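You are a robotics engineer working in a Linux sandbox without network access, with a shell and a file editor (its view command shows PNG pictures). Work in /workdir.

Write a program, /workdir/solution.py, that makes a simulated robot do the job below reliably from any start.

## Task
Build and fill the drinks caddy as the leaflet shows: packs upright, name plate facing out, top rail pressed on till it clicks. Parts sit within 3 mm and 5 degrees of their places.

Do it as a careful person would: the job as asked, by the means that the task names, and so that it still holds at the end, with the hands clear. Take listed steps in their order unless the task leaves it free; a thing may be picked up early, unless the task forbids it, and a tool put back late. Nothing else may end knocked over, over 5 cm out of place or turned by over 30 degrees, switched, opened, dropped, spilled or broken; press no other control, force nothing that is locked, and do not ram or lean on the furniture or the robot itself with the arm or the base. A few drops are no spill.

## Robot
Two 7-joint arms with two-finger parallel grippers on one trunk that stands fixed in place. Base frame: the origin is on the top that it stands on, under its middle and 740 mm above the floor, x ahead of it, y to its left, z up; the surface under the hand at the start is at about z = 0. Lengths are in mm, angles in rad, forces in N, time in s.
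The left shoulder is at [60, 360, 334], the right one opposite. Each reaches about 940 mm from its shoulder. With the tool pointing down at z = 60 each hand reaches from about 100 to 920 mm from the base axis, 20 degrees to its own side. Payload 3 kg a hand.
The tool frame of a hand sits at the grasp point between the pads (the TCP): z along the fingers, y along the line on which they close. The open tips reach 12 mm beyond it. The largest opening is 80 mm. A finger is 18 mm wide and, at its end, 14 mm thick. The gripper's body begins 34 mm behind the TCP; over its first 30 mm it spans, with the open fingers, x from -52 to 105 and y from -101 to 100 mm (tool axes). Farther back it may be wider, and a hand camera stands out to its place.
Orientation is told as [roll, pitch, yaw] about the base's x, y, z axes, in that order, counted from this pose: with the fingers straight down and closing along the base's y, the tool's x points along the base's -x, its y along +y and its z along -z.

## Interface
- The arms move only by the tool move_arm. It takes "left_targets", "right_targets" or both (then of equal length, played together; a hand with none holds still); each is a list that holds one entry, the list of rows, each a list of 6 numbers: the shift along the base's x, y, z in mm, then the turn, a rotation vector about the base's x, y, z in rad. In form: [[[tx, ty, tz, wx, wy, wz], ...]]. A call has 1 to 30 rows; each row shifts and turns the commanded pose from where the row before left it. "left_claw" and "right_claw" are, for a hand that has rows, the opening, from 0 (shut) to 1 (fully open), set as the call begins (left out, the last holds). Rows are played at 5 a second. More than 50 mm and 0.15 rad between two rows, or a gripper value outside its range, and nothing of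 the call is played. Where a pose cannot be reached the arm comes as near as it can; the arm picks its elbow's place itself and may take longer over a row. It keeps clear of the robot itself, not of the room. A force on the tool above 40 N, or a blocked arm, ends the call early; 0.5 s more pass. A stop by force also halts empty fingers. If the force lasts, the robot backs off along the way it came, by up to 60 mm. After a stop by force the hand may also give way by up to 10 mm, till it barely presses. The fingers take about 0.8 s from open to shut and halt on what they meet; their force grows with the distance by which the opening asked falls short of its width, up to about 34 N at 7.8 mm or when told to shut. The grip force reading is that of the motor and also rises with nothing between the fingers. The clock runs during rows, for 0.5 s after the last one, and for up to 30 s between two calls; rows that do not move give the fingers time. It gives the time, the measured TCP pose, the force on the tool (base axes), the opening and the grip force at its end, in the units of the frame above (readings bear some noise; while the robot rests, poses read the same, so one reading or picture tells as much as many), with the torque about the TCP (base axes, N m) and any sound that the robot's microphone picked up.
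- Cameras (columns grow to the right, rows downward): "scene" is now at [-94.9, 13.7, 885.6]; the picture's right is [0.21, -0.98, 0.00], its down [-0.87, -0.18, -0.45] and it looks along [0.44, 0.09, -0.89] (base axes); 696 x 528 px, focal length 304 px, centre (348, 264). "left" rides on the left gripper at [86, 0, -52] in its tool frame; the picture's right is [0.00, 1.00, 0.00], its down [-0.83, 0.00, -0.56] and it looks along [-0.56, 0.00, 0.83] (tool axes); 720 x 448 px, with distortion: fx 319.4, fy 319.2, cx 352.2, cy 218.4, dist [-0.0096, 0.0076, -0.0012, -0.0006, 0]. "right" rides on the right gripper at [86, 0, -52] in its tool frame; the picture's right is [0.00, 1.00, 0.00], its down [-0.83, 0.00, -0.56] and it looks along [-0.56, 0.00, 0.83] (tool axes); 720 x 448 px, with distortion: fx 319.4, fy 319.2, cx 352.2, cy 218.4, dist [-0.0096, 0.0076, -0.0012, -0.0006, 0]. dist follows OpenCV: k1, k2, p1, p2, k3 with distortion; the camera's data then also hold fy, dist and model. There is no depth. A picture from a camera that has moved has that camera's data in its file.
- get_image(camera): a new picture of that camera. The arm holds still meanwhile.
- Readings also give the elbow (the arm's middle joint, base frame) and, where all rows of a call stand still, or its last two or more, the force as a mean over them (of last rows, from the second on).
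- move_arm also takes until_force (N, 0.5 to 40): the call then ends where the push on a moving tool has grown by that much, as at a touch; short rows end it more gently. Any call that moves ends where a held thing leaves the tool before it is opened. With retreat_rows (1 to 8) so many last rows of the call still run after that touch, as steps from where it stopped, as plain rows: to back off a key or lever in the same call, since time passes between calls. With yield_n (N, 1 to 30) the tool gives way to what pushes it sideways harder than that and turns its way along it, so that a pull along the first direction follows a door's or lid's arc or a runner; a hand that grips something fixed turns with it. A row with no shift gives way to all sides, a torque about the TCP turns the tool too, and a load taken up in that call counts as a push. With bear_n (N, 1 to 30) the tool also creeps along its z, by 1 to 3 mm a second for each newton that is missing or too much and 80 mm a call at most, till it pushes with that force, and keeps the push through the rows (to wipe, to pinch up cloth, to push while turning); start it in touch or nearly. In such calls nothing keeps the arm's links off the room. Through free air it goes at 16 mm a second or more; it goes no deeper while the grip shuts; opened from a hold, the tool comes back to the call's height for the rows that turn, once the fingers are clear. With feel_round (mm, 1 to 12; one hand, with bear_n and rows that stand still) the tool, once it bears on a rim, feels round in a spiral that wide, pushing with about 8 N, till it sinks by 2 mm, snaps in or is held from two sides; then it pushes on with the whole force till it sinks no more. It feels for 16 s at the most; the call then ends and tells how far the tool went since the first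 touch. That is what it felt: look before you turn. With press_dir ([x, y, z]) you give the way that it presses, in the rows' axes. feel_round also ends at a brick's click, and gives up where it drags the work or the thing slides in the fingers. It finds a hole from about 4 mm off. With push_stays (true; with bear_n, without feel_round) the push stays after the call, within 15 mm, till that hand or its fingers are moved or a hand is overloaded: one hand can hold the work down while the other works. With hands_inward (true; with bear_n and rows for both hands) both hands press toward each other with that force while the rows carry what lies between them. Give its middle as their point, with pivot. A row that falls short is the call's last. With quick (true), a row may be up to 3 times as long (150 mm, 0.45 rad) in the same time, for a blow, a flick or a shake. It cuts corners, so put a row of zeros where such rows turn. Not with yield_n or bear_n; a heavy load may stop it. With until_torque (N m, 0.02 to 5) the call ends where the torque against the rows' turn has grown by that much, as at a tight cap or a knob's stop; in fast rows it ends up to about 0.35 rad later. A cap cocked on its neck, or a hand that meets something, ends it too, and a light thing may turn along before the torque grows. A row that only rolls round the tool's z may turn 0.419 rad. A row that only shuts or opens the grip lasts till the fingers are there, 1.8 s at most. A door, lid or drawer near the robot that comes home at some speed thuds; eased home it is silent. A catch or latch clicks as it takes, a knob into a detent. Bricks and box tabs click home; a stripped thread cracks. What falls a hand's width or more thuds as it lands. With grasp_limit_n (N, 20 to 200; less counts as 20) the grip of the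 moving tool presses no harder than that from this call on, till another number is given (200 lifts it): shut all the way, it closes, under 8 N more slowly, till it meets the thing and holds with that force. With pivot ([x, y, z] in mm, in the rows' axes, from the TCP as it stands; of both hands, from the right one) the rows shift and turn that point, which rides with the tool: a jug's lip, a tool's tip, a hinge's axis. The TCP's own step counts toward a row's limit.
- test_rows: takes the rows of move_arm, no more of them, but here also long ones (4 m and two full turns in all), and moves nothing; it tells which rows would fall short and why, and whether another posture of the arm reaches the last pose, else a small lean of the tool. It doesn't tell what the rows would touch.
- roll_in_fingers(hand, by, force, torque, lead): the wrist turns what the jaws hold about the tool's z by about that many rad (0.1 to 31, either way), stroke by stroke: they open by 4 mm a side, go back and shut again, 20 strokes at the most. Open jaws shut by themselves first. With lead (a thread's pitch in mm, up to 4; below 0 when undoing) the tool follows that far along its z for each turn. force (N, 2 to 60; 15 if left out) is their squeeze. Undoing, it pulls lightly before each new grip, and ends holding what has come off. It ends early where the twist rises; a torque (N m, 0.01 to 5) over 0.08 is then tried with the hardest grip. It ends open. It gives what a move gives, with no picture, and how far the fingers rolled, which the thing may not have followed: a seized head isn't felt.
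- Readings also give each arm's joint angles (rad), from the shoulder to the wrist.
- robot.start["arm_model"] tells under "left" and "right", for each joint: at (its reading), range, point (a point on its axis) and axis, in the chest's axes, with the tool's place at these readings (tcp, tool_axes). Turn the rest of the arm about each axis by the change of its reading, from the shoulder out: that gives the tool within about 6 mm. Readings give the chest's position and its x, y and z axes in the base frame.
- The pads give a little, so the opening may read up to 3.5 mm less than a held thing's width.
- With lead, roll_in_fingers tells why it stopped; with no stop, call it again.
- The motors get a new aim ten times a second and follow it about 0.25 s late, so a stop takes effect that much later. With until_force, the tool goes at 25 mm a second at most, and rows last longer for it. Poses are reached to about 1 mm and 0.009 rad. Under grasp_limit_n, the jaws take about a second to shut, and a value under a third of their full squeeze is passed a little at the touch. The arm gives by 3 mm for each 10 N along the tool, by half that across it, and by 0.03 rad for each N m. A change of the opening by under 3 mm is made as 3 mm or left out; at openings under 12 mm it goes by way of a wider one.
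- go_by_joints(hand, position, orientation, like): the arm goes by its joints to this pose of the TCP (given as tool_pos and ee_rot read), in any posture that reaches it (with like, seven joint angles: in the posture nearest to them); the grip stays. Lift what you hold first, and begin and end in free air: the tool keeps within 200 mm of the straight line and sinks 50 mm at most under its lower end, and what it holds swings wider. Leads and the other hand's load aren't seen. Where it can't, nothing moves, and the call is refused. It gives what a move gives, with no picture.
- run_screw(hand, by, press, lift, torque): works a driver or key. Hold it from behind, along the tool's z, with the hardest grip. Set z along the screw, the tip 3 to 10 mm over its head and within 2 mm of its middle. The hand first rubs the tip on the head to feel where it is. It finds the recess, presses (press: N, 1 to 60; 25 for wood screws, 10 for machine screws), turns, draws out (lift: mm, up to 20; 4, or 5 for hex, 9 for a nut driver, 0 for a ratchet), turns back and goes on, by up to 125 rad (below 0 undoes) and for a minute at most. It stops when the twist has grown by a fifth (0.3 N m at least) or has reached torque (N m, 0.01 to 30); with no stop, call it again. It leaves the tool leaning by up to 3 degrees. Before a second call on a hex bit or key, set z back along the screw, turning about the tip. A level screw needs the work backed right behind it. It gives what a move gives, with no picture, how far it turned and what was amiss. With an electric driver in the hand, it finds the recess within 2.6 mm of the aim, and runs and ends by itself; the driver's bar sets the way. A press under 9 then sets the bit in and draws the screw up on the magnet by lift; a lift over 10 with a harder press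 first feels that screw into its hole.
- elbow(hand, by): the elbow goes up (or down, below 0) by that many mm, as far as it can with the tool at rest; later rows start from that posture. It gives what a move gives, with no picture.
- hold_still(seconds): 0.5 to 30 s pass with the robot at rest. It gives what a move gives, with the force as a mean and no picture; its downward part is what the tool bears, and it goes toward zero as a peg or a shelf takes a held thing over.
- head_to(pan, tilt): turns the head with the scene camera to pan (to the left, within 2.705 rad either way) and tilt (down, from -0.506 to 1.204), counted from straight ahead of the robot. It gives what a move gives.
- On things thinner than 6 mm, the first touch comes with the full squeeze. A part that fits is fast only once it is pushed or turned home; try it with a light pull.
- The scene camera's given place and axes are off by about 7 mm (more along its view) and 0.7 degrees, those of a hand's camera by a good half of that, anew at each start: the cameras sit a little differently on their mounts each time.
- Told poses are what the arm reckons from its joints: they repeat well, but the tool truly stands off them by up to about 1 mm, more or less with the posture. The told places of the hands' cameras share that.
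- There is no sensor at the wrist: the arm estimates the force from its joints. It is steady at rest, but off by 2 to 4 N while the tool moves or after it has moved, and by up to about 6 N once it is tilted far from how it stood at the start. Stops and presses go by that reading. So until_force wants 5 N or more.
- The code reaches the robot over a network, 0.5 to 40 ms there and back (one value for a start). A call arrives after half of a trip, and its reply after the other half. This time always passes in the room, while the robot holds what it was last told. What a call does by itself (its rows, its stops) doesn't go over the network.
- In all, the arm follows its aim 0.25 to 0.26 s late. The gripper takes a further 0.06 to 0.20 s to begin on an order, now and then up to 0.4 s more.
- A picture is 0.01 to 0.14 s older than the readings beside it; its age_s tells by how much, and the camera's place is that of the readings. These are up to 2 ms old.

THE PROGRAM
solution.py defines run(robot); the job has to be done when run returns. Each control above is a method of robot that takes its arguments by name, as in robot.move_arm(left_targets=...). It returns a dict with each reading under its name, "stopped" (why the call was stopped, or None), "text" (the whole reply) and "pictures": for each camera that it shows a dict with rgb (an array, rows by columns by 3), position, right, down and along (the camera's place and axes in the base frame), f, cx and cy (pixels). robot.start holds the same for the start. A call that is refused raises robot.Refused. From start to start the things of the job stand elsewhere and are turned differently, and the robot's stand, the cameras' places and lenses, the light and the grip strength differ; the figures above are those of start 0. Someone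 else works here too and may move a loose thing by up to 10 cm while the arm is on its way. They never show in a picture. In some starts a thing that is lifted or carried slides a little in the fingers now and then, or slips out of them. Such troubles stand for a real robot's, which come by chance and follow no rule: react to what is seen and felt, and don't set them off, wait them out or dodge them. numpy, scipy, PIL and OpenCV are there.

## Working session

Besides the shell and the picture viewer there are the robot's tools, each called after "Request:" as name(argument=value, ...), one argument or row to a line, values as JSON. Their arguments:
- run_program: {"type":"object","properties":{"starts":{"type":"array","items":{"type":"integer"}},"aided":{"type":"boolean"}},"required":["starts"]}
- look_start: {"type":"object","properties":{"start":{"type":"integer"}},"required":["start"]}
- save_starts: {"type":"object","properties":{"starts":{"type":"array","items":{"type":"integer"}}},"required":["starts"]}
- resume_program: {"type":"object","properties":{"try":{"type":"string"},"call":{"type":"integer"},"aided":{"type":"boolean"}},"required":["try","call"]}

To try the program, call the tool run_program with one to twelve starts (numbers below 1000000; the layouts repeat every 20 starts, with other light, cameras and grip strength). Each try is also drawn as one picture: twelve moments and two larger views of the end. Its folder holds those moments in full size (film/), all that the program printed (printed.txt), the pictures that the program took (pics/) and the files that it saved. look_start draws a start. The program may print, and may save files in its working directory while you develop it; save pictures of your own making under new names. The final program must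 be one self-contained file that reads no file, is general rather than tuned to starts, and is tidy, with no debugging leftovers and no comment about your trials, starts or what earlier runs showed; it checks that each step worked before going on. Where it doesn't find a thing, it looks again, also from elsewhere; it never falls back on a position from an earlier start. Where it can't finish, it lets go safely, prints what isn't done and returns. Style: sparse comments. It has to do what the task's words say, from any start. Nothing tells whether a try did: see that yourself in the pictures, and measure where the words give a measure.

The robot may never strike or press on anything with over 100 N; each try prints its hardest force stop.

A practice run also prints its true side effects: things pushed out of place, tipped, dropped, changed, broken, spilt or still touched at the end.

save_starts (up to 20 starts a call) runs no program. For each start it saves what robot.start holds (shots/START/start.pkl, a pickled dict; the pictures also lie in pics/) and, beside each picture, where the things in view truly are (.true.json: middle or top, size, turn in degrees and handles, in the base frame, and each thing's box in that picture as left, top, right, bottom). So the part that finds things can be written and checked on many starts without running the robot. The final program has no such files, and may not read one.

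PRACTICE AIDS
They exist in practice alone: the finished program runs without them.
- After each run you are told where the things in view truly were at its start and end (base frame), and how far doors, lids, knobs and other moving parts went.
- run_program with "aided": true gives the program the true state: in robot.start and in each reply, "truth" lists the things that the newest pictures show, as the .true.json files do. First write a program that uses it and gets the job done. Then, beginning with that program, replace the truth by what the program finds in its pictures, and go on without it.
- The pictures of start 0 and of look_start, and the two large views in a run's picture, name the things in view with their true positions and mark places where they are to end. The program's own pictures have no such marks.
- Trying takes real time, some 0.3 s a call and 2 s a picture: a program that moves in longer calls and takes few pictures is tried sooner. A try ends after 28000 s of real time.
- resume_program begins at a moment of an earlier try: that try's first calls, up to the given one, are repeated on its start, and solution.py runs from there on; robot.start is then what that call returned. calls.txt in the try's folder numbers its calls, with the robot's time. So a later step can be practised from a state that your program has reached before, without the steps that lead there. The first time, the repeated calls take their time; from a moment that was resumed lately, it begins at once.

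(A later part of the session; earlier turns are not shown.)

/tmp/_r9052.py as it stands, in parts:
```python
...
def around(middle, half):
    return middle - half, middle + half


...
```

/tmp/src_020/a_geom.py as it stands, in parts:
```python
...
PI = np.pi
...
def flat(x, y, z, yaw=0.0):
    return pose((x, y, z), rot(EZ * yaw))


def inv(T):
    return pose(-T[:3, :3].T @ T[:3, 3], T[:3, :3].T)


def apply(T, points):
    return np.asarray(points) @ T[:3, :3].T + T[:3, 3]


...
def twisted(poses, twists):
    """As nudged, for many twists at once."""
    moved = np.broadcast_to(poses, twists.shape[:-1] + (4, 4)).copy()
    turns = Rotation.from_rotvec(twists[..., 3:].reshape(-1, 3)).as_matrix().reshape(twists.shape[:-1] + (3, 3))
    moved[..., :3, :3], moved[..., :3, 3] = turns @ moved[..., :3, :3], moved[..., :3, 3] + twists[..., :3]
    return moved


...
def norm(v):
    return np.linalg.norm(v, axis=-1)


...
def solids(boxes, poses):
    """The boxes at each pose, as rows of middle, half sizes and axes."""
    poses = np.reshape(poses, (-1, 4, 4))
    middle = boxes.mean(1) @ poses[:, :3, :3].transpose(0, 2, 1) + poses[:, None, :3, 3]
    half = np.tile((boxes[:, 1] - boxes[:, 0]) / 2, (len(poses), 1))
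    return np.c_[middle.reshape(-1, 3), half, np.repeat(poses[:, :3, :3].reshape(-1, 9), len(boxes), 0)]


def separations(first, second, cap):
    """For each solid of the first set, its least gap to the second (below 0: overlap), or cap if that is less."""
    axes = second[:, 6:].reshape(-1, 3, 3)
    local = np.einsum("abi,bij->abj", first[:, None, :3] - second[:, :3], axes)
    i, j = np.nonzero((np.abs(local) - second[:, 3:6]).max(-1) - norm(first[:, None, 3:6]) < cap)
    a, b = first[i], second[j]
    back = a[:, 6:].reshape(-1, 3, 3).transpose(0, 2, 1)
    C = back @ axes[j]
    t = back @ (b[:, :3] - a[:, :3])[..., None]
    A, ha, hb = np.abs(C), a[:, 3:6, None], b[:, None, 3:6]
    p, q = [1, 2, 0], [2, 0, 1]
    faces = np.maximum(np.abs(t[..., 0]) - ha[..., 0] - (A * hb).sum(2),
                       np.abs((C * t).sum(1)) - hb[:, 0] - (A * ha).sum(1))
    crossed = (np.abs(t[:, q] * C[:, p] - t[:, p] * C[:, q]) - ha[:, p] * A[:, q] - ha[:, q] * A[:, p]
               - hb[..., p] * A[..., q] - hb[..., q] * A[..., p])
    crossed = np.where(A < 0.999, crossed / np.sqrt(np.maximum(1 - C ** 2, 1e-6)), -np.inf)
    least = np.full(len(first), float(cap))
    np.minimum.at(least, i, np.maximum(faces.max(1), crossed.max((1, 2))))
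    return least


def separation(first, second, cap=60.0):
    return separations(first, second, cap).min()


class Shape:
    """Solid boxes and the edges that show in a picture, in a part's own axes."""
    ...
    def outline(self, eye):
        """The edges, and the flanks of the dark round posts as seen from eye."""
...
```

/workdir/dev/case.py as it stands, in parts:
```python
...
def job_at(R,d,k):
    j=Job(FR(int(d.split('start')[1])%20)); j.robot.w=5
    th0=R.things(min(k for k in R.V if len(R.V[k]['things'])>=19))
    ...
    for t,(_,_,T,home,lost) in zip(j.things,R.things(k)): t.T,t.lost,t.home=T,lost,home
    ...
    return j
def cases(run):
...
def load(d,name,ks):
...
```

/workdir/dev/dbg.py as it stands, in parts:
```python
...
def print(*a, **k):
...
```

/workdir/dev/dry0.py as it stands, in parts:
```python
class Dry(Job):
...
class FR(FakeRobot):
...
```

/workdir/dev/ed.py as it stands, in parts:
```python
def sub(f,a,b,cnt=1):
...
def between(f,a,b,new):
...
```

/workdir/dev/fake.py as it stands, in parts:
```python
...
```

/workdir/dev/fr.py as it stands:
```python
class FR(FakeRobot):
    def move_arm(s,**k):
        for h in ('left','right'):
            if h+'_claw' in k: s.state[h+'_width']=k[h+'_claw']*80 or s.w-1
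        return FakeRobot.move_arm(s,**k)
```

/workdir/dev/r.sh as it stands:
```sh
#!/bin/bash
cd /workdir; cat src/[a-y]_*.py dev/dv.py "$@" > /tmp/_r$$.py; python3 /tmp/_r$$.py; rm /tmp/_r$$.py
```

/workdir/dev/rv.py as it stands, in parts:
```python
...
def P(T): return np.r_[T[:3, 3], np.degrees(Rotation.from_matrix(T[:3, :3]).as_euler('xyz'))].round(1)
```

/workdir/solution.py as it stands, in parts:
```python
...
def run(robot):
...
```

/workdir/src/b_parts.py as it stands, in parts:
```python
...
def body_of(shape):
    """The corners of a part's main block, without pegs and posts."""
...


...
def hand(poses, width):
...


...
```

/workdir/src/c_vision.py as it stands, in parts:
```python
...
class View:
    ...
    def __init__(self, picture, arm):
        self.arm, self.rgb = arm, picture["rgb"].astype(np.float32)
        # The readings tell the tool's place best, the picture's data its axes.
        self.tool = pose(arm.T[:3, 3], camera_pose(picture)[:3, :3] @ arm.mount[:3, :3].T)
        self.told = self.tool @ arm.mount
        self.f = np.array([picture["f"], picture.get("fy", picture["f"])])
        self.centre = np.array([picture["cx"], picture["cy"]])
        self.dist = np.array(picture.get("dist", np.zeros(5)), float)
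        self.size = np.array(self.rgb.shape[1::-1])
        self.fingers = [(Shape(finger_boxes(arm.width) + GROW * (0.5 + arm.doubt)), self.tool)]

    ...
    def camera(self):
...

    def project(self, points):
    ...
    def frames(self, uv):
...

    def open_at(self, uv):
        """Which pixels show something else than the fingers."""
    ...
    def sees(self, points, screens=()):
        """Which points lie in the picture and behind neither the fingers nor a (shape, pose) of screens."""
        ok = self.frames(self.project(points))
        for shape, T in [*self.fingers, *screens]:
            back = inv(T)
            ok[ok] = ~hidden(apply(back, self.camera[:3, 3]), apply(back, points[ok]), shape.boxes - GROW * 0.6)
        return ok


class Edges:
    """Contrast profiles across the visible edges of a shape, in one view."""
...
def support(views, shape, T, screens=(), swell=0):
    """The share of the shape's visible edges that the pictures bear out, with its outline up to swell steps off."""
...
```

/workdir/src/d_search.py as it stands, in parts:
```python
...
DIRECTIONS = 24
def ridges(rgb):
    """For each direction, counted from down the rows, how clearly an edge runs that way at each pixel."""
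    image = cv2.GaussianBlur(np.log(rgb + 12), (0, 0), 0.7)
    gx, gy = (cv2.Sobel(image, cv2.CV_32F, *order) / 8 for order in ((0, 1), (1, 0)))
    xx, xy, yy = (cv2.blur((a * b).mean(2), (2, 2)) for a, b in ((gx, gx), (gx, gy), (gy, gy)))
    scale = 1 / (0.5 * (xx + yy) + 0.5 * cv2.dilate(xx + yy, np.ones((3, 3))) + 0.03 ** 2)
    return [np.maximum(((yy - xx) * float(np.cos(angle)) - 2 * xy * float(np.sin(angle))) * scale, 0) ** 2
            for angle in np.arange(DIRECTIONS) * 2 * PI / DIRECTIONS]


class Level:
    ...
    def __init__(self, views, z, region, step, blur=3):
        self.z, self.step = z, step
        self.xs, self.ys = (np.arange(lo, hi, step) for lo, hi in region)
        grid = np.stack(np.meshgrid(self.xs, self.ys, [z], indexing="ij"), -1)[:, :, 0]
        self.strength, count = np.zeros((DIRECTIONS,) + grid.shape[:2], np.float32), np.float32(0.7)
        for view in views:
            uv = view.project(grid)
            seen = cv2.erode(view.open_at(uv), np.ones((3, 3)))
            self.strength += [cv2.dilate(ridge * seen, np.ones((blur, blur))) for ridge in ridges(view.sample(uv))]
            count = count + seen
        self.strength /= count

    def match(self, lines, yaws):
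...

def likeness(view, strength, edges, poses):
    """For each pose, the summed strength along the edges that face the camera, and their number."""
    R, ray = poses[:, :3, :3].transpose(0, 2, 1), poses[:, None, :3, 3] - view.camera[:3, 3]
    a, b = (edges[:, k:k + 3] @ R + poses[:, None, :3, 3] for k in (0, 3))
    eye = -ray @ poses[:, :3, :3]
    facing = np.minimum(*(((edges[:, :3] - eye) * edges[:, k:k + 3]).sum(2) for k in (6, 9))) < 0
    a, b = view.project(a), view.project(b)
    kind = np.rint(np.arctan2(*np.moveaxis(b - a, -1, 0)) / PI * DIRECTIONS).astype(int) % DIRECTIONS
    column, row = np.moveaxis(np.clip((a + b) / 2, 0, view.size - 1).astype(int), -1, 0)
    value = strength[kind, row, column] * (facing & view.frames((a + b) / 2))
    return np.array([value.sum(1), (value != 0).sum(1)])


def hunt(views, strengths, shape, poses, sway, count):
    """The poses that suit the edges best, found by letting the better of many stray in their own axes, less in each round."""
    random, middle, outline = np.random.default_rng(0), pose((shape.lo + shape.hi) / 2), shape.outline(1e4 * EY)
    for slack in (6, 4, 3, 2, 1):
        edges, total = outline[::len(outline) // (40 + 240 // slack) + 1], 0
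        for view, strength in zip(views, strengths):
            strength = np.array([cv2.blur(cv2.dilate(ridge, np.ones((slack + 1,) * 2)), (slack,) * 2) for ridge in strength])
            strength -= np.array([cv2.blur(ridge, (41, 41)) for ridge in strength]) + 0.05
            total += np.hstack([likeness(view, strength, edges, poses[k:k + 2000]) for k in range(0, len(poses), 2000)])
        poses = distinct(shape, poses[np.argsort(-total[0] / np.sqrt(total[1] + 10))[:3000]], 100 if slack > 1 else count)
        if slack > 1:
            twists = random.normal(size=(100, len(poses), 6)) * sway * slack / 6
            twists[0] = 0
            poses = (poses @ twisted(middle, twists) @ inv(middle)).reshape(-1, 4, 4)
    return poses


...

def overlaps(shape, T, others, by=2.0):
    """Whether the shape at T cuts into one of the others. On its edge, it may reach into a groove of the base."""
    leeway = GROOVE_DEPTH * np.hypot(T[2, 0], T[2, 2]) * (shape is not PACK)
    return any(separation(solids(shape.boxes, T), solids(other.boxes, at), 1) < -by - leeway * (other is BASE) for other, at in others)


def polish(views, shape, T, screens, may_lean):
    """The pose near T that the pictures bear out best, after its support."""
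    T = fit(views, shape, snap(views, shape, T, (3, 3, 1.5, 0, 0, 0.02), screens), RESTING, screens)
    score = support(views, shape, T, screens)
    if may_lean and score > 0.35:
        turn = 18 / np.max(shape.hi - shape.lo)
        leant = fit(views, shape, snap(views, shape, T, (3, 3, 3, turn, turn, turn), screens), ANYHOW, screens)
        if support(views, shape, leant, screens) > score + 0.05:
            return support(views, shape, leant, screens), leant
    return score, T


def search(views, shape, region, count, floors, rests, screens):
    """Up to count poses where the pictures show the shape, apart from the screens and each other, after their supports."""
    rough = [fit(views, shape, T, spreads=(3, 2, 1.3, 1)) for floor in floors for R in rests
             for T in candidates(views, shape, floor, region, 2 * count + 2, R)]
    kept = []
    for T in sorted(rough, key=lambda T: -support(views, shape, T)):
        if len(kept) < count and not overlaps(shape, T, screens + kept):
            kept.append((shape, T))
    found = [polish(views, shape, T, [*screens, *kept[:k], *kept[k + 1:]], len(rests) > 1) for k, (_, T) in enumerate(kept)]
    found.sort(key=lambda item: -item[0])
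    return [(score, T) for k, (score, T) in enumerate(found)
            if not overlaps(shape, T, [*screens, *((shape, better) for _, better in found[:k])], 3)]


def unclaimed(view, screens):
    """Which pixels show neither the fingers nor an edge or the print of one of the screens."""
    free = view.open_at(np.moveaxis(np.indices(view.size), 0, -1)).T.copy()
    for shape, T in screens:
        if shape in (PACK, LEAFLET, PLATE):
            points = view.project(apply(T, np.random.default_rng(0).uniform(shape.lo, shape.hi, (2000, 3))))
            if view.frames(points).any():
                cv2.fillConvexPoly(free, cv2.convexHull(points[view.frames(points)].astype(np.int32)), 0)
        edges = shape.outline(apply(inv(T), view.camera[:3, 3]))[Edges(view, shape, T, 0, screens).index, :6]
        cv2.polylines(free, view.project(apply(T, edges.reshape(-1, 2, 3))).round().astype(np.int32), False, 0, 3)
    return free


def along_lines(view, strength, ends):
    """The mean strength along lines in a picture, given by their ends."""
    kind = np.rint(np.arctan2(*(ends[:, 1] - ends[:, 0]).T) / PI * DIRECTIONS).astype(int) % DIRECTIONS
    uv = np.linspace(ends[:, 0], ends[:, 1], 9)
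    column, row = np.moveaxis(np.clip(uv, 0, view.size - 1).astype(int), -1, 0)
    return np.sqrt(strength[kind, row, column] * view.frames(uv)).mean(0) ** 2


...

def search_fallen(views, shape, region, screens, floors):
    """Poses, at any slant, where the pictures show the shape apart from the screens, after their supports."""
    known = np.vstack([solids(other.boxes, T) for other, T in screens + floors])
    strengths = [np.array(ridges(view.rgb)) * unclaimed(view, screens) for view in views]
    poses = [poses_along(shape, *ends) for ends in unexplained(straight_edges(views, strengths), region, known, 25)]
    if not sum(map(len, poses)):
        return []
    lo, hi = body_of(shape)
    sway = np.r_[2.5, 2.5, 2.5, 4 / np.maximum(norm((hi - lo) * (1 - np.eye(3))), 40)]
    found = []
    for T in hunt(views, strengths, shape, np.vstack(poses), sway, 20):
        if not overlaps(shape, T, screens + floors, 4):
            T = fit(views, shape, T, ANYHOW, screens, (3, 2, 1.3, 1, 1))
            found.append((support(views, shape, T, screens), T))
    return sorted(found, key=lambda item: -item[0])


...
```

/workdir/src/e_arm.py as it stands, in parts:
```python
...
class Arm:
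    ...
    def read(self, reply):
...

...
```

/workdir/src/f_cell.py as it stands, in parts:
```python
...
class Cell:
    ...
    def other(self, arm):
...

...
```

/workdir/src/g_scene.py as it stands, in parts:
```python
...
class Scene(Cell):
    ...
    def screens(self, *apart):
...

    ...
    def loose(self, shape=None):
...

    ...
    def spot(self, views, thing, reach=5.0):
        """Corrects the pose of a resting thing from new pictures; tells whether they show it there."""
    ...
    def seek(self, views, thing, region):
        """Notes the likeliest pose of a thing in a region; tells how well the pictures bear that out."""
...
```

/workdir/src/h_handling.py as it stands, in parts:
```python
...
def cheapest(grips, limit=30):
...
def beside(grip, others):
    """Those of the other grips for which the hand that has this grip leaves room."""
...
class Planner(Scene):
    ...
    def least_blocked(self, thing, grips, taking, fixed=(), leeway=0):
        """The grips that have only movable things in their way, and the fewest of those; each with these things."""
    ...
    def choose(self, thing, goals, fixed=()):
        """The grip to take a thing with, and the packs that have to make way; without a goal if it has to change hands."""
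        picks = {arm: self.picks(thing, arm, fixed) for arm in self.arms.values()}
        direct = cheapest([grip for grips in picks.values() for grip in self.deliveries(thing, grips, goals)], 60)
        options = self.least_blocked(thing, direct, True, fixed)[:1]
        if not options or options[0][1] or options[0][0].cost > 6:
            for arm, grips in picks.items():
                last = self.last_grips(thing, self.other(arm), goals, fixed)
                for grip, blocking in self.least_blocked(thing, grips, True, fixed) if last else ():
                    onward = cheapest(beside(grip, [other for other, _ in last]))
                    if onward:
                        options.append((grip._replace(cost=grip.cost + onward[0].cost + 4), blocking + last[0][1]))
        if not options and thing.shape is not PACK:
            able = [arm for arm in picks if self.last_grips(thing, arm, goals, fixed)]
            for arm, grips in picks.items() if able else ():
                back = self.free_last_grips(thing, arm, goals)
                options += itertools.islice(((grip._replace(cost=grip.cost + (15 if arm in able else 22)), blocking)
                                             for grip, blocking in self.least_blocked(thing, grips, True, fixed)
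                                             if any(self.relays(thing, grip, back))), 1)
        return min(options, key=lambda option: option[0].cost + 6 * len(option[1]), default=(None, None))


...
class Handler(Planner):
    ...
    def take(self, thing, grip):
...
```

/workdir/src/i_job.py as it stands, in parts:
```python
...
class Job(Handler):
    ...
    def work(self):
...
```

Request:
resume_program(
  try="027_start136",
  call=348,
  aided=true,
)

```text
start 136: the program ran to its end; ended at 969 s after 44 calls; force stops 1, the hardest at 40 N; side effects: none; picture: runs/028_start136/film.png
truly, at the start (base frame, mm): caddy base middle [274.0, 189.0, 9.0], turned -165.0 degrees; long side middle [224.0, 507.0, 37.0], turned -85.0 degrees; long side middle [289.0, 512.0, 37.0], turned -85.0 degrees; thick middle wall middle [359.0, 519.0, 44.0], turned -85.0 degrees; dark divider middle [222.0, -61.0, 33.0], turned 2.0 degrees; dark divider middle [227.0, -200.0, 33.0], turned 2.0 degrees; dark divider middle [268.0, -59.0, 33.0], turned 2.0 degrees; dark divider middle [273.0, -199.0, 33.0], turned 2.0 degrees; dark divider middle [314.0, -57.0, 33.0], turned 2.0 degrees; name plate middle [319.0, -197.0, 27.0], turned -88.0 degrees; orange drink pack middle [443.0, -87.0, 51.0], turned -88.0 degrees; cocoa drink pack middle [369.0, -201.0, 51.0], turned 171.0 degrees; lemon drink pack middle [544.0, -210.0, 23.0], turned 117.0 degrees; mint drink pack middle [375.0, -17.0, 51.0], turned -88.0 degrees; berry drink pack middle [396.0, -261.0, 51.0], turned -89.0 degrees; coffee drink pack middle [445.0, -159.0, 51.0], turned -88.0 degrees
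truly, at the end (base frame, mm): caddy base middle [277.0, 191.0, 9.0], turned -166.0 degrees; long side middle [287.0, 153.0, 37.0], turned -166.0 degrees; long side middle [267.0, 231.0, 37.0], turned -166.0 degrees; thick middle wall middle [277.0, 192.0, 44.0], turned -166.0 degrees; dark divider middle [277.0, 192.0, 41.0], turned 15.0 degrees; dark divider middle [386.0, 220.0, 41.0], turned -165.0 degrees; dark divider middle [223.0, 178.0, 41.0], turned 15.0 degrees; dark divider middle [349.0, 68.0, 3.0], turned 107.0 degrees; dark divider middle [169.0, 164.0, 41.0], turned 15.0 degrees; name plate middle [261.0, 253.0, 27.0], turned -166.0 degrees; orange drink pack middle [443.0, -87.0, 51.0], turned -88.0 degrees; cocoa drink pack middle [369.0, -201.0, 51.0], turned 171.0 degrees; lemon drink pack middle [544.0, -210.0, 23.0], turned 117.0 degrees; mint drink pack middle [375.0, -17.0, 51.0], turned -88.0 degrees; berry drink pack middle [396.0, -261.0, 51.0], turned -89.0 degrees; coffee drink pack middle [445.0, -159.0, 51.0], turned -88.0 degrees
 hand): the force on the tool changed by as muc
17 [-0.  -0.  -2.5] {'until_force': 25} [387.7, 61.3, 19.6] [-4.1, -1.8, 7.7] 
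    [([389.0, 62.0, 3.0], 113.0)]
2 [0. 0. 5.] {} [388.2, 60.8, 21.8] [0.6, 0.2, -0.8] 
6 [-0. -0. -2.] {'until_force': 7} [388.1, 61.0, 19.6] [0.7, 0.7, -0.3] stopped in row 4 (right hand): the force on the tool changed by as muc
16 [-2.425 -0.6   -0.   ] {'bear_n': 4, 'press_dir': [0, 0, -1]} [350.4, 52.0, 19.5] [4.1, 0.7, 4.1] 
    [([356.0, 54.0, 3.0], 65.0)]
2 [0. 0. 5.] {} [350.2, 51.0, 22.7] [0.9, 0.5, -1.1] 
6 [-0. -0. -2.] {'until_force': 7} [349.8, 50.9, 19.8] [1.1, 0.8, 0.2] stopped in row 4 (right hand): the force on the tool changed by as muc
16 [2.425 0.6   0.   ] {'bear_n': 4, 'press_dir': [0, 0, -1]} [388.0, 60.7, 19.6] [-2.3, -0.2, 2.9] 
    [([390.0, 63.0, 3.0], 109.0)]
2 [0. 0. 5.] {} [388.5, 60.4, 23.0] [-0.1, 0.6, -1.5] 
6 [-0. -0. -2.] {'until_force': 7} [388.5, 60.3, 19.4] [0.4, -0.1, 0.5] stopped in row 4 (right hand): the force on the tool changed by as muc
8 [-4.85 -1.2  -0.  ] {'bear_n': 4, 'press_dir': [0, 0, -1]} [350.2, 51.1, 19.4] [3.6, 1.0, 3.8] 
    [([371.0, 60.0, 3.0], 96.0)]
2 [0. 0. 5.] {} [349.3, 51.4, 23.2] [0.6, 0.0, -2.1] 
6 [-0. -0. -2.] {'until_force': 7} [349.5, 51.0, 19.7] [1.6, -0.9, -0.3] stopped in row 4 (right hand): the force on the tool changed by as muc
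8 [4.85 1.2  0.  ] {'bear_n': 4, 'press_dir': [0, 0, -1]} [378.3, 58.2, 19.6] [-0.1, 0.4, -0.4] stopped in row 8 (right hand): the force on the tool passed its limit 
    [([383.0, 64.0, 3.0], 105.0)]
2 [0. 0. 5.] {} [378.4, 58.1, 24.7] [0.6, 1.0, -1.9] 
6 [-0. -0. -2.] {'until_force': 7} [378.6, 59.0, 19.5] [0.0, 0.5, 0.9] stopped in row 4 (right hand): the force on the tool changed by as muc
16 [-2.425 -0.6   -0.   ] {'bear_n': 8, 'press_dir': [0, 0, -1]} [341.9, 50.1, 19.5] [5.3, 1.9, 8.7] 
    [([352.0, 56.0, 3.0], 87.0)]
2 [0. 0. 5.] {} [339.9, 48.7, 21.3] [1.4, 0.0, -2.2] 
6 [-0. -0. -2.] {'until_force': 7} [339.6, 48.4, 19.7] [0.3, 0.1, 0.4] stopped in row 3 (right hand): the force on the tool changed by as muc
11 [-0.  -0.  -1.5] {'until_force': 25} [334.7, 71.3, 19.5] [3.0, -10.0, 4.8] 
    [([347.0, 75.0, 3.0], 98.0)]
2 [0. 0. 5.] {} [333.9, 71.8, 22.9] [0.9, -4.9, 1.3] 
6 [-0. -0. -2.] {'until_force': 7} [333.8, 72.3, 22.3] [0.5, -2.1, 0.8] stopped in row 3 (right hand): the force on the tool changed by as muc
11 [-0.  -0.  -1.5] {'until_force': 25} [339.9, 48.6, 19.5] [0.7, 1.3, -0.4] 
    [([349.0, 68.0, 3.0], 107.0)]
```

```bash
cd /workdir && head -16 runs/028_start136/printed.txt
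```

```text
[0.004, -0.201, -2.124] [349.1, 51.8, 19.4] [0.5, 1.1, 1.3]
    [([350.0, 52.0, 3.0], 69.0)]
3 [-0.  -0.  -1.5] {} [349.5, 51.3, 19.4] [0.2, 1.9, 3.1] 
2 [2.425 0.6   0.   ] {} [354.5, 52.7, 19.4] [-2.3, -0.8, 5.6] 
2 [2.425 0.6   0.   ] {} [359.1, 53.9, 19.4] [-2.6, -0.8, 4.6] 
2 [2.425 0.6   0.   ] {} [364.5, 54.8, 19.5] [-2.6, 0.1, 4.0] 
2 [2.425 0.6   0.   ] {} [368.9, 56.5, 19.5] [-3.4, -0.2, 4.4] 
2 [2.425 0.6   0.   ] {} [373.1, 57.6, 19.4] [-2.7, -0.4, 6.1] 
    [([373.0, 57.0, 3.0], 115.0)]
2 [0. 0. 5.] {} [373.8, 57.0, 22.5] [0.7, 0.7, -1.7] 
6 [-0. -0. -2.] {'until_force': 7} [373.5, 57.2, 19.5] [1.0, 0.6, 0.9] stopped in row 3 (right hand): the force on the tool changed by as muc
11 [-0.  -0.  -1.5] {'until_force': 25} [350.3, 51.4, 19.4] [4.0, 1.2, 3.6] 
    [([354.0, 52.0, 3.0], -67.0)]
2 [0. 0. 5.] {} [350.1, 51.1, 22.5] [1.3, 0.5, -1.3] 
6 [-0. -0. -2.] {'until_force': 7} [350.2, 51.1, 19.6] [0.5, 0.0, 0.7] stopped in row 3 (right hand): the force on the tool changed by as muc
17 [-0.  -0.  -2.5] {'until_force': 25} [387.7, 61.3, 19.6] [-4.1, -1.8, 7.7] 
```

```bash
cd /workdir && cat > /tmp/t.py <<'EOF'
import cProfile,pstats,resource
j,thing,V=load('027_132','middle wall',list(range(55,60))); at=thing.middle; region=[around(at[0],197),around(at[1],197)]
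print(resource.getrusage(0).ru_maxrss/1e3)
cProfile.run('j.seek(V,thing,region)','/tmp/prof'); print(resource.getrusage(0).ru_maxrss/1e3)
pstats.Stats('/tmp/prof').sort_stats('cumtime').print_stats(22)
EOF
OMP_NUM_THREADS=1 dev/r.sh dev/fake.py dev/fr.py dev/rv.py dev/case.py /tmp/t.py | cut -c1-140 | grep -v '^$' &
cat > /tmp/t2.py <<'EOF'
import cProfile,pstats
r=FR(3); j=Dry(r); j.n=3; j.log=[]; j.alt=0; j.flip=1; j.todo=j.todo[:4]
cProfile.run('j.work()','/tmp/prof2')
pstats.Stats('/tmp/prof2').sort_stats('cumtime').print_stats(24)
EOF
OMP_NUM_THREADS=1 dev/r.sh dev/fake.py dev/dry0.py /tmp/t2.py > /tmp/p2.txt; wait; cut -c1-140 /tmp/p2.txt | grep -v '^$'
```

```text
134.408
473.22
Sat Dec 26 09:17:06 2026    /tmp/prof
         2893304 function calls (2888972 primitive calls) in 73.820 seconds
   Ordered by: cumulative time
   List reduced from 315 to 22 due to restriction <22>
   ncalls  tottime  percall  cumtime  percall filename:lineno(function)
        1    0.000    0.000   73.820   73.820 {built-in method builtins.exec}
        1    0.000    0.000   73.820   73.820 <string>:1(<module>)
        1    0.004    0.004   73.820   73.820 /tmp/_r19489.py:1483(seek)
        1    0.123    0.123   46.815   46.815 /tmp/_r19489.py:855(search_fallen)
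        1    0.555    0.555   43.283   43.283 /tmp/_r19489.py:724(hunt)
      415    6.507    0.016   39.660    0.096 /tmp/_r19489.py:711(likeness)
        1    0.002    0.002   26.667   26.667 /tmp/_r19489.py:769(search)
     9868   13.967    0.001   19.394    0.002 /tmp/_r19489.py:436(project)
        9    0.027    0.003   14.635    1.626 /tmp/_r19489.py:702(candidates)
     2115    1.768    0.001   11.409    0.005 /tmp/_r19489.py:476(__init__)
      396    0.009    0.000   10.602    0.027 /tmp/_r19489.py:546(edges_in)
     2376    0.032    0.000   10.593    0.004 /tmp/_r19489.py:547(<genexpr>)
        9    9.557    1.062    9.939    1.104 /tmp/_r19489.py:658(match)
   105452    8.796    0.000    8.796    0.000 {method 'reduce' of 'numpy.ufunc' objects}
       78    0.028    0.000    8.446    0.108 /tmp/_r19489.py:584(fit)
     1245    4.668    0.004    8.257    0.007 /tmp/_r19489.py:716(<genexpr>)
    46438    4.641    0.000    4.652    0.000 /tmp/_r19489.py:47(apply)
        9    0.773    0.086    4.607    0.512 /tmp/_r19489.py:646(__init__)
    18843    0.050    0.000    3.892    0.000 {method 'sum' of 'numpy.ndarray' objects}
     2115    0.355    0.000    3.868    0.002 /tmp/_r19489.py:463(sees)
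     1245    3.770    0.003    3.770    0.003 /tmp/_r19489.py:714(<genexpr>)
Sat Dec 26 09:19:14 2026    /tmp/prof2
         32593695 function calls (32593090 primitive calls) in 201.908 seconds
   Ordered by: cumulative time
   List reduced from 407 to 24 due to restriction <24>
   ncalls  tottime  percall  cumtime  percall filename:lineno(function)
        1    0.000    0.000  201.912  201.912 {built-in method builtins.exec}
        1    0.000    0.000  201.912  201.912 <string>:1(<module>)
        1    0.000    0.000  201.912  201.912 /tmp/_r19493.py:2015(work)
       75    0.066    0.001  164.964    2.200 /tmp/_r19493.py:1699(choose)
        9    0.005    0.001  146.824   16.314 /tmp/_r19493.py:1996(easiest)
   140249   77.380    0.001  136.239    0.001 /tmp/_r19493.py:117(separations)
     1716    2.751    0.002   80.987    0.047 /tmp/_r19493.py:1613(beside)
        9    0.000    0.000   55.068    6.119 /tmp/_r19493.py:2033(install)
      230    1.289    0.006   50.652    0.220 /tmp/_r19493.py:1662(least_blocked)
   136066    0.386    0.000   48.885    0.000 /tmp/_r19493.py:138(separation)
     11/9    0.001    0.000   37.577    4.175 /tmp/_r19493.py:1724(fetch)
       22    0.000    0.000   35.571    1.617 /tmp/_r19493.py:1199(travel)
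       27    0.002    0.000   35.571    1.317 /tmp/_r19493.py:1206(go)
       27    0.000    0.000   35.208    1.304 /tmp/_r19493.py:2376(route)
       27    0.007    0.000   35.208    1.304 /tmp/_r19493.py:1168(route)
       27    0.260    0.010   34.718    1.286 /tmp/_r19493.py:1175(shortest)
  1489321   29.710    0.000   29.710    0.000 {method 'reduce' of 'numpy.ufunc' objects}
      925    0.228    0.000   23.059    0.025 /tmp/_r19493.py:1138(clearance)
      898    0.065    0.000   23.005    0.026 /tmp/_r19493.py:1177(clear)
   140249   22.712    0.000   22.712    0.000 {built-in method numpy._core._multiarray_umath.c_einsum}
      150    0.069    0.000   21.252    0.142 /tmp/_r19493.py:1633(picks)
     1201    0.278    0.000   21.117    0.018 /tmp/_r19493.py:999(postures)
      373    0.033    0.000   20.407    0.055 /tmp/_r19493.py:1603(effort)
```

```bash
cd /workdir && cat > /tmp/e.py <<'EOF'
from ed import *
between('a_geom.py', 'def separations(first', 'def separation(first', '''def separations(first, second, cap):
    """For each solid of the first set, its least gap to the second (below 0: overlap), or cap if that is less."""
    axes = second[:, 6:].T.reshape(3, 3, -1)
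    local = (first[:, :3] @ axes.reshape(3, -1)).reshape(len(first), 3, -1) - (second.T[:3, None] * axes).sum(0)
    i, j = np.nonzero((np.abs(local) - second.T[3:6]).max(1) < cap + norm(first[:, None, 3:6]))
    a, b = first.T.take(i, 1), second.T.take(j, 1)
    own = a[6:].reshape(3, 3, -1)
    C, t = np.einsum("kim,kjm->ijm", own, b[6:].reshape(3, 3, -1)), (own * (b[:3] - a[:3])[:, None]).sum(0)[:, None]
    A, ha, hb = np.abs(C), a[3:6, None], b[None, 3:6]
    faces = np.maximum(np.abs(t[:, 0]) - ha[:, 0] - (A * hb).sum(1), np.abs((C * t).sum(0)) - hb[0] - (A * ha).sum(0)).max(0)
    i, faces, C, t, A, ha, hb = (column.compress(faces < cap, -1) for column in (i, faces, C, t, A, ha, hb))
    p, q = [1, 2, 0], [2, 0, 1]
    crossed = np.abs(t[q] * C[p] - t[p] * C[q]) - ha[p] * A[q] - ha[q] * A[p] - hb[:, p] * A[:, q] - hb[:, q] * A[:, p]
    crossed = np.where(A < 0.999, crossed / np.sqrt(np.maximum(1 - C ** 2, 1e-6)), -np.inf)
    least = np.full(len(first), float(cap))
    np.minimum.at(least, i, np.maximum(faces, crossed.max((0, 1))))
    return least


''')
sub('h_handling.py', '''                for grip, blocking in self.least_blocked(thing, grips, True, fixed) if last else ():
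                    onward = cheapest(beside(grip, [other for other, _ in last]))
                    if onward:
                        options.append((grip._replace(cost=grip.cost + onward[0].cost + 4), blocking + last[0][1]))
''', '''                best = np.inf
                for grip, blocking in self.least_blocked(thing, grips, True, fixed) if last else ():
                    for onward in cheapest(beside(grip, [other for other, _ in last if grip.cost + other.cost < best]))[:1]:
                        best = min(best, grip.cost + onward.cost)
                        options.append((grip._replace(cost=grip.cost + onward.cost + 4), blocking + last[0][1]))
''')
# ridges as bytes
sub('d_search.py', '''how clearly an edge runs that way at each pixel."""''', '''how clearly (up to 255) an edge runs that way at each pixel."""''')
sub('d_search.py', '''    return [np.maximum(((yy - xx) * float(np.cos(angle)) - 2 * xy * float(np.sin(angle))) * scale, 0) ** 2
            for angle in np.arange(DIRECTIONS) * 2 * PI / DIRECTIONS]''', '''    along, askew = (yy - xx) * scale, -2 * xy * scale
    return np.array([cv2.convertScaleAbs(np.maximum(along * float(np.cos(angle)) + askew * float(np.sin(angle)), 0) ** 2, alpha=255)
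                     for angle in np.arange(DIRECTIONS) * 2 * PI / DIRECTIONS])''')
sub('d_search.py', "        self.strength /= count\n", "        self.strength /= 255 * count\n")
between('d_search.py', 'def likeness(', 'def hunt(', '''def likeness(view, strength, edges, poses):
    """For each pose, the summed strength along the edges that face the camera, and their number."""
    seen, e = (inv(view.camera) @ poses)[:, :3].astype(np.float32), edges.T.astype(np.float32)
    eye = -(seen[..., :3] * seen[..., 3:]).sum(1)
    facing = np.maximum(*(eye @ e[k:k + 3] - (e[:3] * e[k:k + 3]).sum(0) for k in (6, 9))) > 0
    a, b = (np.moveaxis(seen[..., :3] @ e[k:k + 3] + seen[..., 3:], 1, 0) for k in (0, 3))
    a, b = (p[:2] / np.maximum(p[2], 1) for p in (a, b))
    kind = np.rint(np.arctan2(*(b - a)) * (DIRECTIONS / PI)).astype(int) % DIRECTIONS
    column, row = (np.clip((a[k] + b[k]) * float(view.f[k] / 2) + float(view.centre[k]), 0, view.size[k] - 1.0).astype(int) for k in (0, 1))
    value = strength[kind, row, column] * facing
    return np.array([value.sum(1), (value != 0).sum(1)])


''')
sub('d_search.py', '''            strength = np.array([cv2.blur(cv2.dilate(ridge, np.ones((slack + 1,) * 2)), (slack,) * 2) for ridge in strength])
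            strength -= np.array([cv2.blur(ridge, (41, 41)) for ridge in strength]) + 0.05
            total += np.hstack([likeness(view, strength, edges, poses[k:k + 2000]) for k in range(0, len(poses), 2000)])
''', '''            spread = [cv2.blur(cv2.dilate(ridge, np.ones((slack + 1,) * 2)), (slack,) * 2) for ridge in strength]
            excess = np.array([ridge.astype(np.int16) - cv2.blur(ridge, (41, 41)) - 13 for ridge in spread])
            excess[:, [0, -1]] = excess[..., [0, -1]] = 0
            total += np.hstack([likeness(view, excess, edges, poses[k:k + 1000]) for k in range(0, len(poses), 1000)])
''')
sub('d_search.py', "np.sqrt(strength[kind, row, column] * view.frames(uv))", "np.sqrt(strength[kind, row, column] / 255 * view.frames(uv))")
between('d_search.py', 'def overlaps(', 'def polish(', '''def overlaps(shape, T, others, by=2.0):
    return any(separation(solids(shape.boxes, T), solids(other.boxes, at), 1) < -by for other, at in others)


def buried(shape, T, others):
    """Whether so much of the shape would lie within the others that no groove, tipping or shifting explains it."""
    points = apply(T, np.random.default_rng(0).uniform(*body_of(shape), (300, 3)))
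    dots = np.c_[points, np.zeros_like(points), np.tile(np.eye(3).ravel(), (len(points), 1))]
    return np.mean(separations(dots, np.vstack([solids(other.boxes, at) for other, at in others]), 1) < 0) > 0.3


''')
sub('d_search.py', "        if len(kept) < count and not overlaps(shape, T, screens + kept):", "        if len(kept) < count and not overlaps(shape, T, kept) and not buried(shape, T, screens):")
sub('d_search.py', '''            if not overlaps(shape, T, [*screens, *((shape, better) for _, better in found[:k])], 3)]''', '''            if not overlaps(shape, T, [(shape, better) for _, better in found[:k]], 3) and not buried(shape, T, screens)]''')
between('d_search.py', 'def unclaimed(', 'def along_lines(', '''def unclaimed(view, screens):
    """The view without the pixels that show the fingers, or an edge or the print of one of the screens."""
    free = view.open_at(np.moveaxis(np.indices(view.size), 0, -1)).T.copy()
    for shape, T in screens:
        if shape in (PACK, LEAFLET, PLATE):
            points = view.project(apply(T, np.random.default_rng(0).uniform(shape.lo, shape.hi, (2000, 3))))
            if view.frames(points).any():
                cv2.fillConvexPoly(free, cv2.convexHull(points[view.frames(points)].astype(np.int32)), 0)
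        edges = shape.outline(apply(inv(T), view.camera[:3, 3]))[Edges(view, shape, T, 0, screens).index, :6]
        cv2.polylines(free, view.project(apply(T, edges.reshape(-1, 2, 3))).round().astype(np.int32), False, 0, 3)
    view = copy.copy(view)
    view.free = free
    return view


''')
sub('d_search.py', '''def search_fallen(views, shape, region, screens, floors):
    """Poses, at any slant, where the pictures show the shape apart from the screens, after their supports."""
    known = np.vstack([solids(other.boxes, T) for other, T in screens + floors])
    strengths = [np.array(ridges(view.rgb)) * unclaimed(view, screens) for view in views]
''', '''def search_fallen(views, shape, region, screens):
    """Poses, at any slant, where unclaimed views show the shape apart from the screens, after their supports."""
    known = np.vstack([solids(other.boxes, T) for other, T in screens])
    strengths = [ridges(view.rgb) * view.free for view in views]
''')
sub('d_search.py', "        if not overlaps(shape, T, screens + floors, 4):", "        if not buried(shape, T, screens):")
sub('c_vision.py', "        self.fingers = [(Shape(", "        self.free = None\n        self.fingers = [(Shape(")
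sub('c_vision.py', '''        ok = self.frames(self.project(points))
''', '''        uv = self.project(points)
        ok = self.frames(uv)
        if self.free is not None:
            ok[ok] = self.free[tuple(np.rint(uv[ok]).astype(int).T[::-1])]
''')
EOF
PYTHONPATH=dev python3 /tmp/e.py
cat > /tmp/t.py <<'EOF'
import re
src=open('dev/bak/src_0900/a_geom.py').read(); ns={}; exec(src,ns)
rng=np.random.default_rng(0)
Ts=twisted(np.eye(4),rng.normal(size=(40,6))*(80,80,80,1,1,1)); A=hand(Ts[:6],30); B=np.vstack([solids(SIDE.boxes,Ts[6:20]),solids(ROOM,np.eye(4))])
for cap in (1,8,55):
    print(np.abs(ns['separations'](A,B,cap)-separations(A,B,cap)).max())
    for f in (ns['separations'],separations):
        t0=time.time(); [f(A,B,cap) for _ in range(100)]; print(cap,time.time()-t0)
print(separations(A,solids(SIDE.boxes,flat(5000,0,0)),5)[:3])
EOF
sed -i '1i import time' /tmp/t.py; dev/r.sh /tmp/t.py
```

```text
5.684341886080802e-14
1 0.3103485107421875
1 0.05785369873046875
5.684341886080802e-14
8 0.3155534267425537
8 0.06110358238220215
5.684341886080802e-14
55 0.5337679386138916
55 0.09658622741699219
[5. 5. 5.]
```

```bash
cd /workdir && cat > dev/tseek.py <<'EOF'
N=0; seen=set()
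for run in os.environ.get('RUN','027').split(','):
  for d,R,name,at,ks,end in cases(run):
    key=(d,name,tuple(at.round()))
    if key in seen: continue
    seen.add(key); N+=1
    if N%int(os.environ.get('OF',1))!=int(os.environ.get('K',0)): continue
    t0=time.time(); j=job_at(R,d,ks[0])
    thing=min((t for t in j.things if t.name==name),key=lambda t:norm(t.T[:3,3]-at)); shape=thing.shape; thing.lost=True
    V=[R.view(k) for k in ks]; at=thing.middle*(1,1,0); reach=70+np.max(shape.hi-shape.lo)/2+50*(shape is PACK); region=[around(at[0],reach),around(at[1],reach)]
    for o in j.loose():
        if not o.lost and norm((o.middle-at)[:2])<100: o.lost=support(V,o.shape,o.T,j.screens(o),1)<0.35
    (norm(j.base.middle-at)<150) and j.spot(V,j.base); screens=j.screens()+[(t.shape,t.T) for t in j.outlines]
    U=[unclaimed(v,screens) for v in V]
    found=[('L',T) for s,T in search(V, shape, region, 3, FLOORS, PACK_RESTS if shape is PACK else PART_RESTS, screens)]
    found+=[('F',T) for s,T in search_fallen(U, shape, region, screens)]
    found=sorted(((support(V,shape,T,screens),support(U,shape,T,screens),k,T) for k,T in found),key=lambda x:-x[0]-x[1])
    out='%s %s %d (%.0fs) was:%s\n'%(d[5:],name,ks[0],time.time()-t0,end); shown=[]
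    for a,b,k,T in found:
        c=apply(T,(shape.lo+shape.hi)/2)
        if len(shown)<2 and all(norm(c-x)>8 for x in shown) and max(a,b)>.4: shown.append(c); out+="     %.2f %.2f %s %s\n"%(a,b,k,P(T).tolist())
    print(out,end='',flush=True)
EOF
export OMP_NUM_THREADS=1; for k in 0 1; do RUN=027 K=$k OF=2 timeout 570 dev/r.sh dev/fake.py dev/fr.py dev/rv.py dev/case.py dev/tseek.py > /tmp/s$k.txt 2>&1 & done; wait; cat /tmp/s0.txt /tmp/s1.txt | sed 's/027_start//; s/  */ /g; s/, / /g'
```

```text
125 long side 59 (43s) was: [359.3 136.8 21.3 93.8 3.7 69.4] lost: []
 0.78 0.78 F [359.4 136.7 20.7 -92.4 -3.6 -110.6]
 0.72 0.71 L [221.4 118.6 9.5 0.3 -0.0 22.4]
126 middle wall 41 (42s) was: [320.8 191.5 17.6 -87.1 4.4 10.3] lost: []
 0.82 0.83 F [320.8 191.5 17.7 87.2 -4.4 -169.7]
 0.47 0.50 L [252.8 107.8 9.7 -0.0 0.1 155.6]
126 divider 71 (20s) was: [263.4 148.3 -0.7 0. 0. 155.5] lost: []
 0.53 0.26 L [272.6 31.7 11.2 0.0 -0.1 155.7]
 0.46 0.24 L [203.7 127.9 23.1 90.0 -0.0 157.6]
126 divider 101 (22s) was: [242.9 85.2 18.4 0. -0.1 65.3] lost: []
 0.78 0.83 L [242.9 85.2 18.4 0.0 -0.1 65.3]
 0.57 0.36 L [196.6 118.5 18.7 -0.1 -0.1 155.4]
126 orange 141 (17s) was: [444.9 -31.2 13. 90.1 0.1 170. ] lost: []
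 0.92 0.92 F [444.9 -31.3 13.4 -90.4 -0.5 -10.0]
 0.55 0.42 L [339.5 -8.5 42.1 137.1 89.9 -158.0]
128 divider 73 (18s) was: [319.2 -54.6 10.4 -9.7 -0.3 90.1] lost: []
 0.84 0.83 F [319.4 -54.6 10.4 10.0 0.2 -89.9]
 0.44 0.40 L [282.1 -163.8 16.8 -0.0 -0.0 93.0]
129 long side 32 (42s) was: [ 317.3 363.3 58.5 -113.4 -16.2 47.5] lost
 0.78 0.77 F [317.3 363.3 58.4 -113.2 -16.2 47.4]
 0.48 0.38 L [232.8 475.6 17.8 0.2 0.1 95.5]
132 name plate 29 (13s) was: [ 440.9 -5.5 94.6 -90.1 -0. -144.9] lost
 0.89 0.86 F [440.8 -5.4 94.0 -89.8 0.0 -144.9]
 0.61 0.68 F [459.9 -34.6 86.3 92.2 -12.0 -146.1]
133 name plate 27 (16s) was: [ 346.1 -184.5 53.7 -90.6 -71.1 8.8] lost
 0.81 0.76 F [341.5 -150.9 53.4 88.8 -71.1 8.8]
 0.65 0.61 F [343.2 -150.3 63.4 92.4 -69.9 7.2]
133 name plate 47 (17s) was: [ 373.8 -139.1 12.9 89.9 0.1 8.7] lost
 0.88 0.88 L [373.8 -139.1 12.9 89.9 0.1 8.7]
 0.64 0.70 L [247.1 -59.9 20.4 90.0 -0.0 89.9]
133 cocoa 123 (18s) was: [265.4 160.9 17.7 0.2 -0. 5.2] lost: []
 0.82 0.80 L [265.4 160.9 17.7 0.2 -0.0 5.2]
 0.45 0.47 F [233.1 4.7 34.5 68.6 -86.1 111.6]
134 middle wall 48 (49s) was: [297.6 180.1 9.9 0.2 -0. 91.7] lost: []
 0.83 0.84 F [297.6 180.1 10.0 0.1 0.1 91.7]
 0.42 0.42 L [281.6 179.3 10.8 0.0 -0.0 91.7]
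135 name plate 27 (17s) was: [211.1 186. 2.5 -90. -0. 95.3] lost: []
 0.87 0.88 L [211.1 186.0 2.5 -90.0 -0.0 95.3]
 0.47 0.35 L [249.9 177.0 17.3 -0.0 0.0 89.9]
135 middle wall 57 (49s) was: [353.2 277.9 28.5 105.6 -2.9 98.1] lost: []
 0.78 0.78 F [353.2 277.9 28.5 -105.6 2.9 -81.9]
 0.47 0.46 L [318.1 183.0 9.5 -0.2 -0.2 89.4]
136 divider 63 (16s) was: [344.5 73.9 2.7 88.7 -0.1 13.5] lost: []
 0.85 0.85 F [344.5 73.9 2.5 -88.2 0.1 -166.5]
 0.59 0.31 L [226.7 165.5 17.5 -0.1 -0.1 14.4]
136 divider 84 (16s) was: [379.5 83.7 3.1 89.9 -0.1 13.2] lost: []
 0.86 0.86 F [379.5 83.7 2.9 89.3 -0.1 13.2]
 0.94 0.00 L [542.5 60.1 12.2 -90.0 -0.0 90.0]
136 chai 103 (17s) was: [ 406.2 -127.9 32.5 136.7 89.7 -60.9] lost
 0.90 0.92 L [406.2 -127.9 32.5 136.7 89.7 -60.9]
 0.41 0.22 L [311.7 -240.0 31.7 52.4 90.0 144.2]
137 middle wall 41 (39s) was: [382.9 417.3 10. 0. -0.1 76.3] lost: []
 0.75 0.75 L [382.9 417.3 10.0 0.0 -0.1 76.3]
 0.65 0.69 F [369.6 362.9 10.0 0.0 -0.1 76.3]
138 name plate 27 (14s) was: [265.8 -30.4 0.2 -0.1 -0. 168.5] lost: []
 0.86 0.86 F [265.7 -30.4 34.6 -179.8 -0.4 -11.6]
 0.57 0.57 L [234.9 -148.6 9.0 -0.0 -0.1 90.5]
138 middle wall 55 (41s) was: [374.7 351.2 10.1 0.1 -0. 75.3] lost: ['to
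 0.79 0.79 F [374.4 351.3 10.1 0.4 -0.0 75.3]
 0.68 0.68 F [388.9 405.3 10.2 0.1 0.1 75.3]
138 divider 76 (21s) was: [ 213.2 -106.9 19.1 -109.9 0.1 76. ] lost
 0.51 0.25 L [217.2 50.1 23.1 89.9 -0.1 148.8]
138 divider 93 (21s) was: [197.4 -98. 3.8 -91.9 0. 77.8] lost: []
 0.89 0.89 F [197.4 -98.0 3.9 -92.0 -0.0 77.8]
 0.52 0.30 L [222.3 -156.2 15.3 89.9 -0.0 90.0]
125 name plate 39 (12s) was: [361.8 32.7 11.8 82.2 12.6 -96.7] lost: []
 0.90 0.89 F [361.7 32.7 11.7 82.0 12.6 -96.7]
125 middle wall 71 (44s) was:NOT FOUND
 0.48 0.49 F [332.4 242.8 12.3 -63.0 -0.3 3.4]
 0.43 0.41 L [248.3 71.8 6.6 0.1 -0.2 21.8]
126 divider 62 (20s) was: [ 245.5 62.7 64.4 0.2 -0.2 -110.2] lost
 0.82 0.84 F [245.5 62.8 64.3 -0.2 0.0 69.8]
 0.48 0.39 L [282.5 122.5 10.6 -0.0 -0.0 155.8]
126 divider 82 (13s) was: [ 291.7 -134. 22.5 89.8 -0. 82.8] lost
 0.79 0.79 F [291.7 -134.0 22.1 88.5 -0.0 82.8]
 0.45 0.47 L [295.0 -134.4 13.2 90.0 0.1 83.1]
126 berry 119 (10s) was: [395.4 -99.4 25.6 -98.6 0.7 9.6] lost: []
 0.89 0.91 L [445.0 -32.0 13.5 90.0 0.0 170.1]
 0.88 0.87 F [381.7 -19.5 13.2 81.3 0.9 9.6]
128 name plate 27 (17s) was: [ 320.6 -110. 21.7 105.9 -0.7 69.2] lost
 0.88 0.89 F [320.6 -110.1 22.0 -106.8 1.1 -110.7]
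 0.61 0.49 L [241.8 -200.8 19.4 96.3 1.0 90.2]
128 chai 105 (16s) was: [ 517.8 -192.3 22.4 -100.3 89.8 -9. ] lost
 0.88 0.88 F [516.0 -110.3 22.7 105.0 89.4 16.4]
 0.86 0.00 L [538.1 38.4 42.2 123.7 90.0 -147.0]
129 long side 43 (38s) was: [227.1 493.7 1.6 90.1 0.1 95.4] lost: []
 0.86 0.86 F [329.1 360.4 26.1 -91.1 -2.7 43.5]
 0.45 0.34 L [313.5 263.7 22.9 90.3 0.1 1.7]
132 middle wall 55 (39s) was:NOT FOUND
 0.48 0.44 L [215.8 236.9 9.7 -0.1 -0.1 19.7]
133 name plate 38 (16s) was: [ 374.5 -145.7 13.2 89.6 0.3 9. ] lost
 0.92 0.92 F [379.8 -179.3 13.6 90.9 -0.3 -171.0]
 0.66 0.49 L [288.0 -53.1 23.1 99.3 -0.1 89.7]
133 divider 86 (21s) was: [264.7 97.8 44.7 102.7 -1.1 18.4] lost: []
 0.83 0.84 F [264.8 97.7 44.9 103.0 -1.1 18.4]
 0.61 0.30 L [236.4 170.2 18.5 -0.0 0.0 5.4]
134 long side 36 (41s) was: [ 301.8 427.2 45.8 -103.1 -12.1 50.6] lost
 0.79 0.78 F [301.8 427.3 45.8 103.3 12.0 -129.3]
 0.58 0.39 L [490.0 265.5 4.0 89.9 -0.2 89.5]
134 divider 64 (22s) was: [ 258.8 108.1 67.8 -77.9 15.1 -141. ] lost
 0.86 0.88 F [258.6 108.2 68.0 -78.6 15.1 -140.9]
 0.62 0.42 L [309.2 181.1 17.9 -0.0 -0.0 91.4]
135 name plate 33 (18s) was: [201.6 137.7 2.5 -90. -0. 95.5] lost: []
 0.86 0.86 F [201.6 137.7 2.4 -89.4 -0.1 95.5]
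136 middle wall 40 (39s) was: [287.7 296.9 11. -84.8 -1.5 21.5] lost: []
 0.81 0.81 F [287.6 297.0 10.8 -84.6 -1.5 21.5]
 0.50 0.52 L [270.9 215.8 8.9 0.4 -0.1 14.2]
136 divider 76 (14s) was: [ 373.4 81.5 2.4 -88. -0. -166.6] lost
 0.87 0.87 F [373.4 81.5 2.4 -88.0 -0.0 -166.6]
 0.54 0.25 L [334.5 193.2 17.9 -0.1 0.0 14.4]
136 divider 89 (20s) was: [384.1 88. 2.7 90. 0. 13. ] lost: []
 0.84 0.84 F [384.2 88.2 3.5 -91.5 0.0 -167.0]
 0.87 0.00 L [515.4 79.8 -5.7 -1.6 -0.1 90.1]
136 orange 131 (18s) was: [356.7 423.5 22.7 89.9 -0. -7.7] lost: []
 0.87 0.87 F [345.7 342.2 23.0 90.3 0.1 172.3]
 0.57 0.54 L [234.8 231.5 40.6 -68.1 89.9 -53.6]
137 divider 63 (21s) was: [221.8 68.3 53.6 9.9 89.9 -82.3] lost: []
 0.85 0.85 F [221.8 68.3 53.6 14.9 89.9 -77.3]
 0.64 0.63 F [221.6 68.2 45.6 65.4 89.9 -26.7]
138 long side 39 (35s) was: [295.7 310.4 22.2 -89.8 0.1 95.2] lost: []
 0.88 0.87 L [295.7 310.4 22.2 -89.8 0.1 95.2]
 0.85 0.82 L [230.0 388.6 10.1 -6.6 0.0 93.5]
138 top rail 60 (24s) was: [439.5 398.9 10.5 -0.1 0.1 93. ] lost: []
 0.76 0.77 L [439.5 398.9 10.5 -0.1 0.1 93.0]
 0.48 0.49 F [504.8 402.1 73.5 -87.7 -0.2 93.0]
138 divider 88 (14s) was: [ 198.6 -105.1 14.3 -106.2 0.2 75.8] lost
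 0.82 0.82 F [198.6 -105.1 14.2 -106.2 0.1 75.8]
 0.71 0.78 L [232.5 -156.1 10.2 0.0 -0.1 89.8]
138 divider 110 (16s) was: [198.3 -94.1 3.7 -91.7 0.2 77.8] lost: []
 0.89 0.89 F [198.3 -94.1 3.8 91.8 -0.2 -102.2]
138 chai 129 (18s) was: [413.6 16.4 22.9 -75.2 89.8 -74.9] lost: []
 0.90 0.91 F [495.6 16.9 23.3 -108.8 -89.2 109.2]
 0.59 0.27 L [343.2 69.8 41.3 -123.4 90.0 25.6]
```

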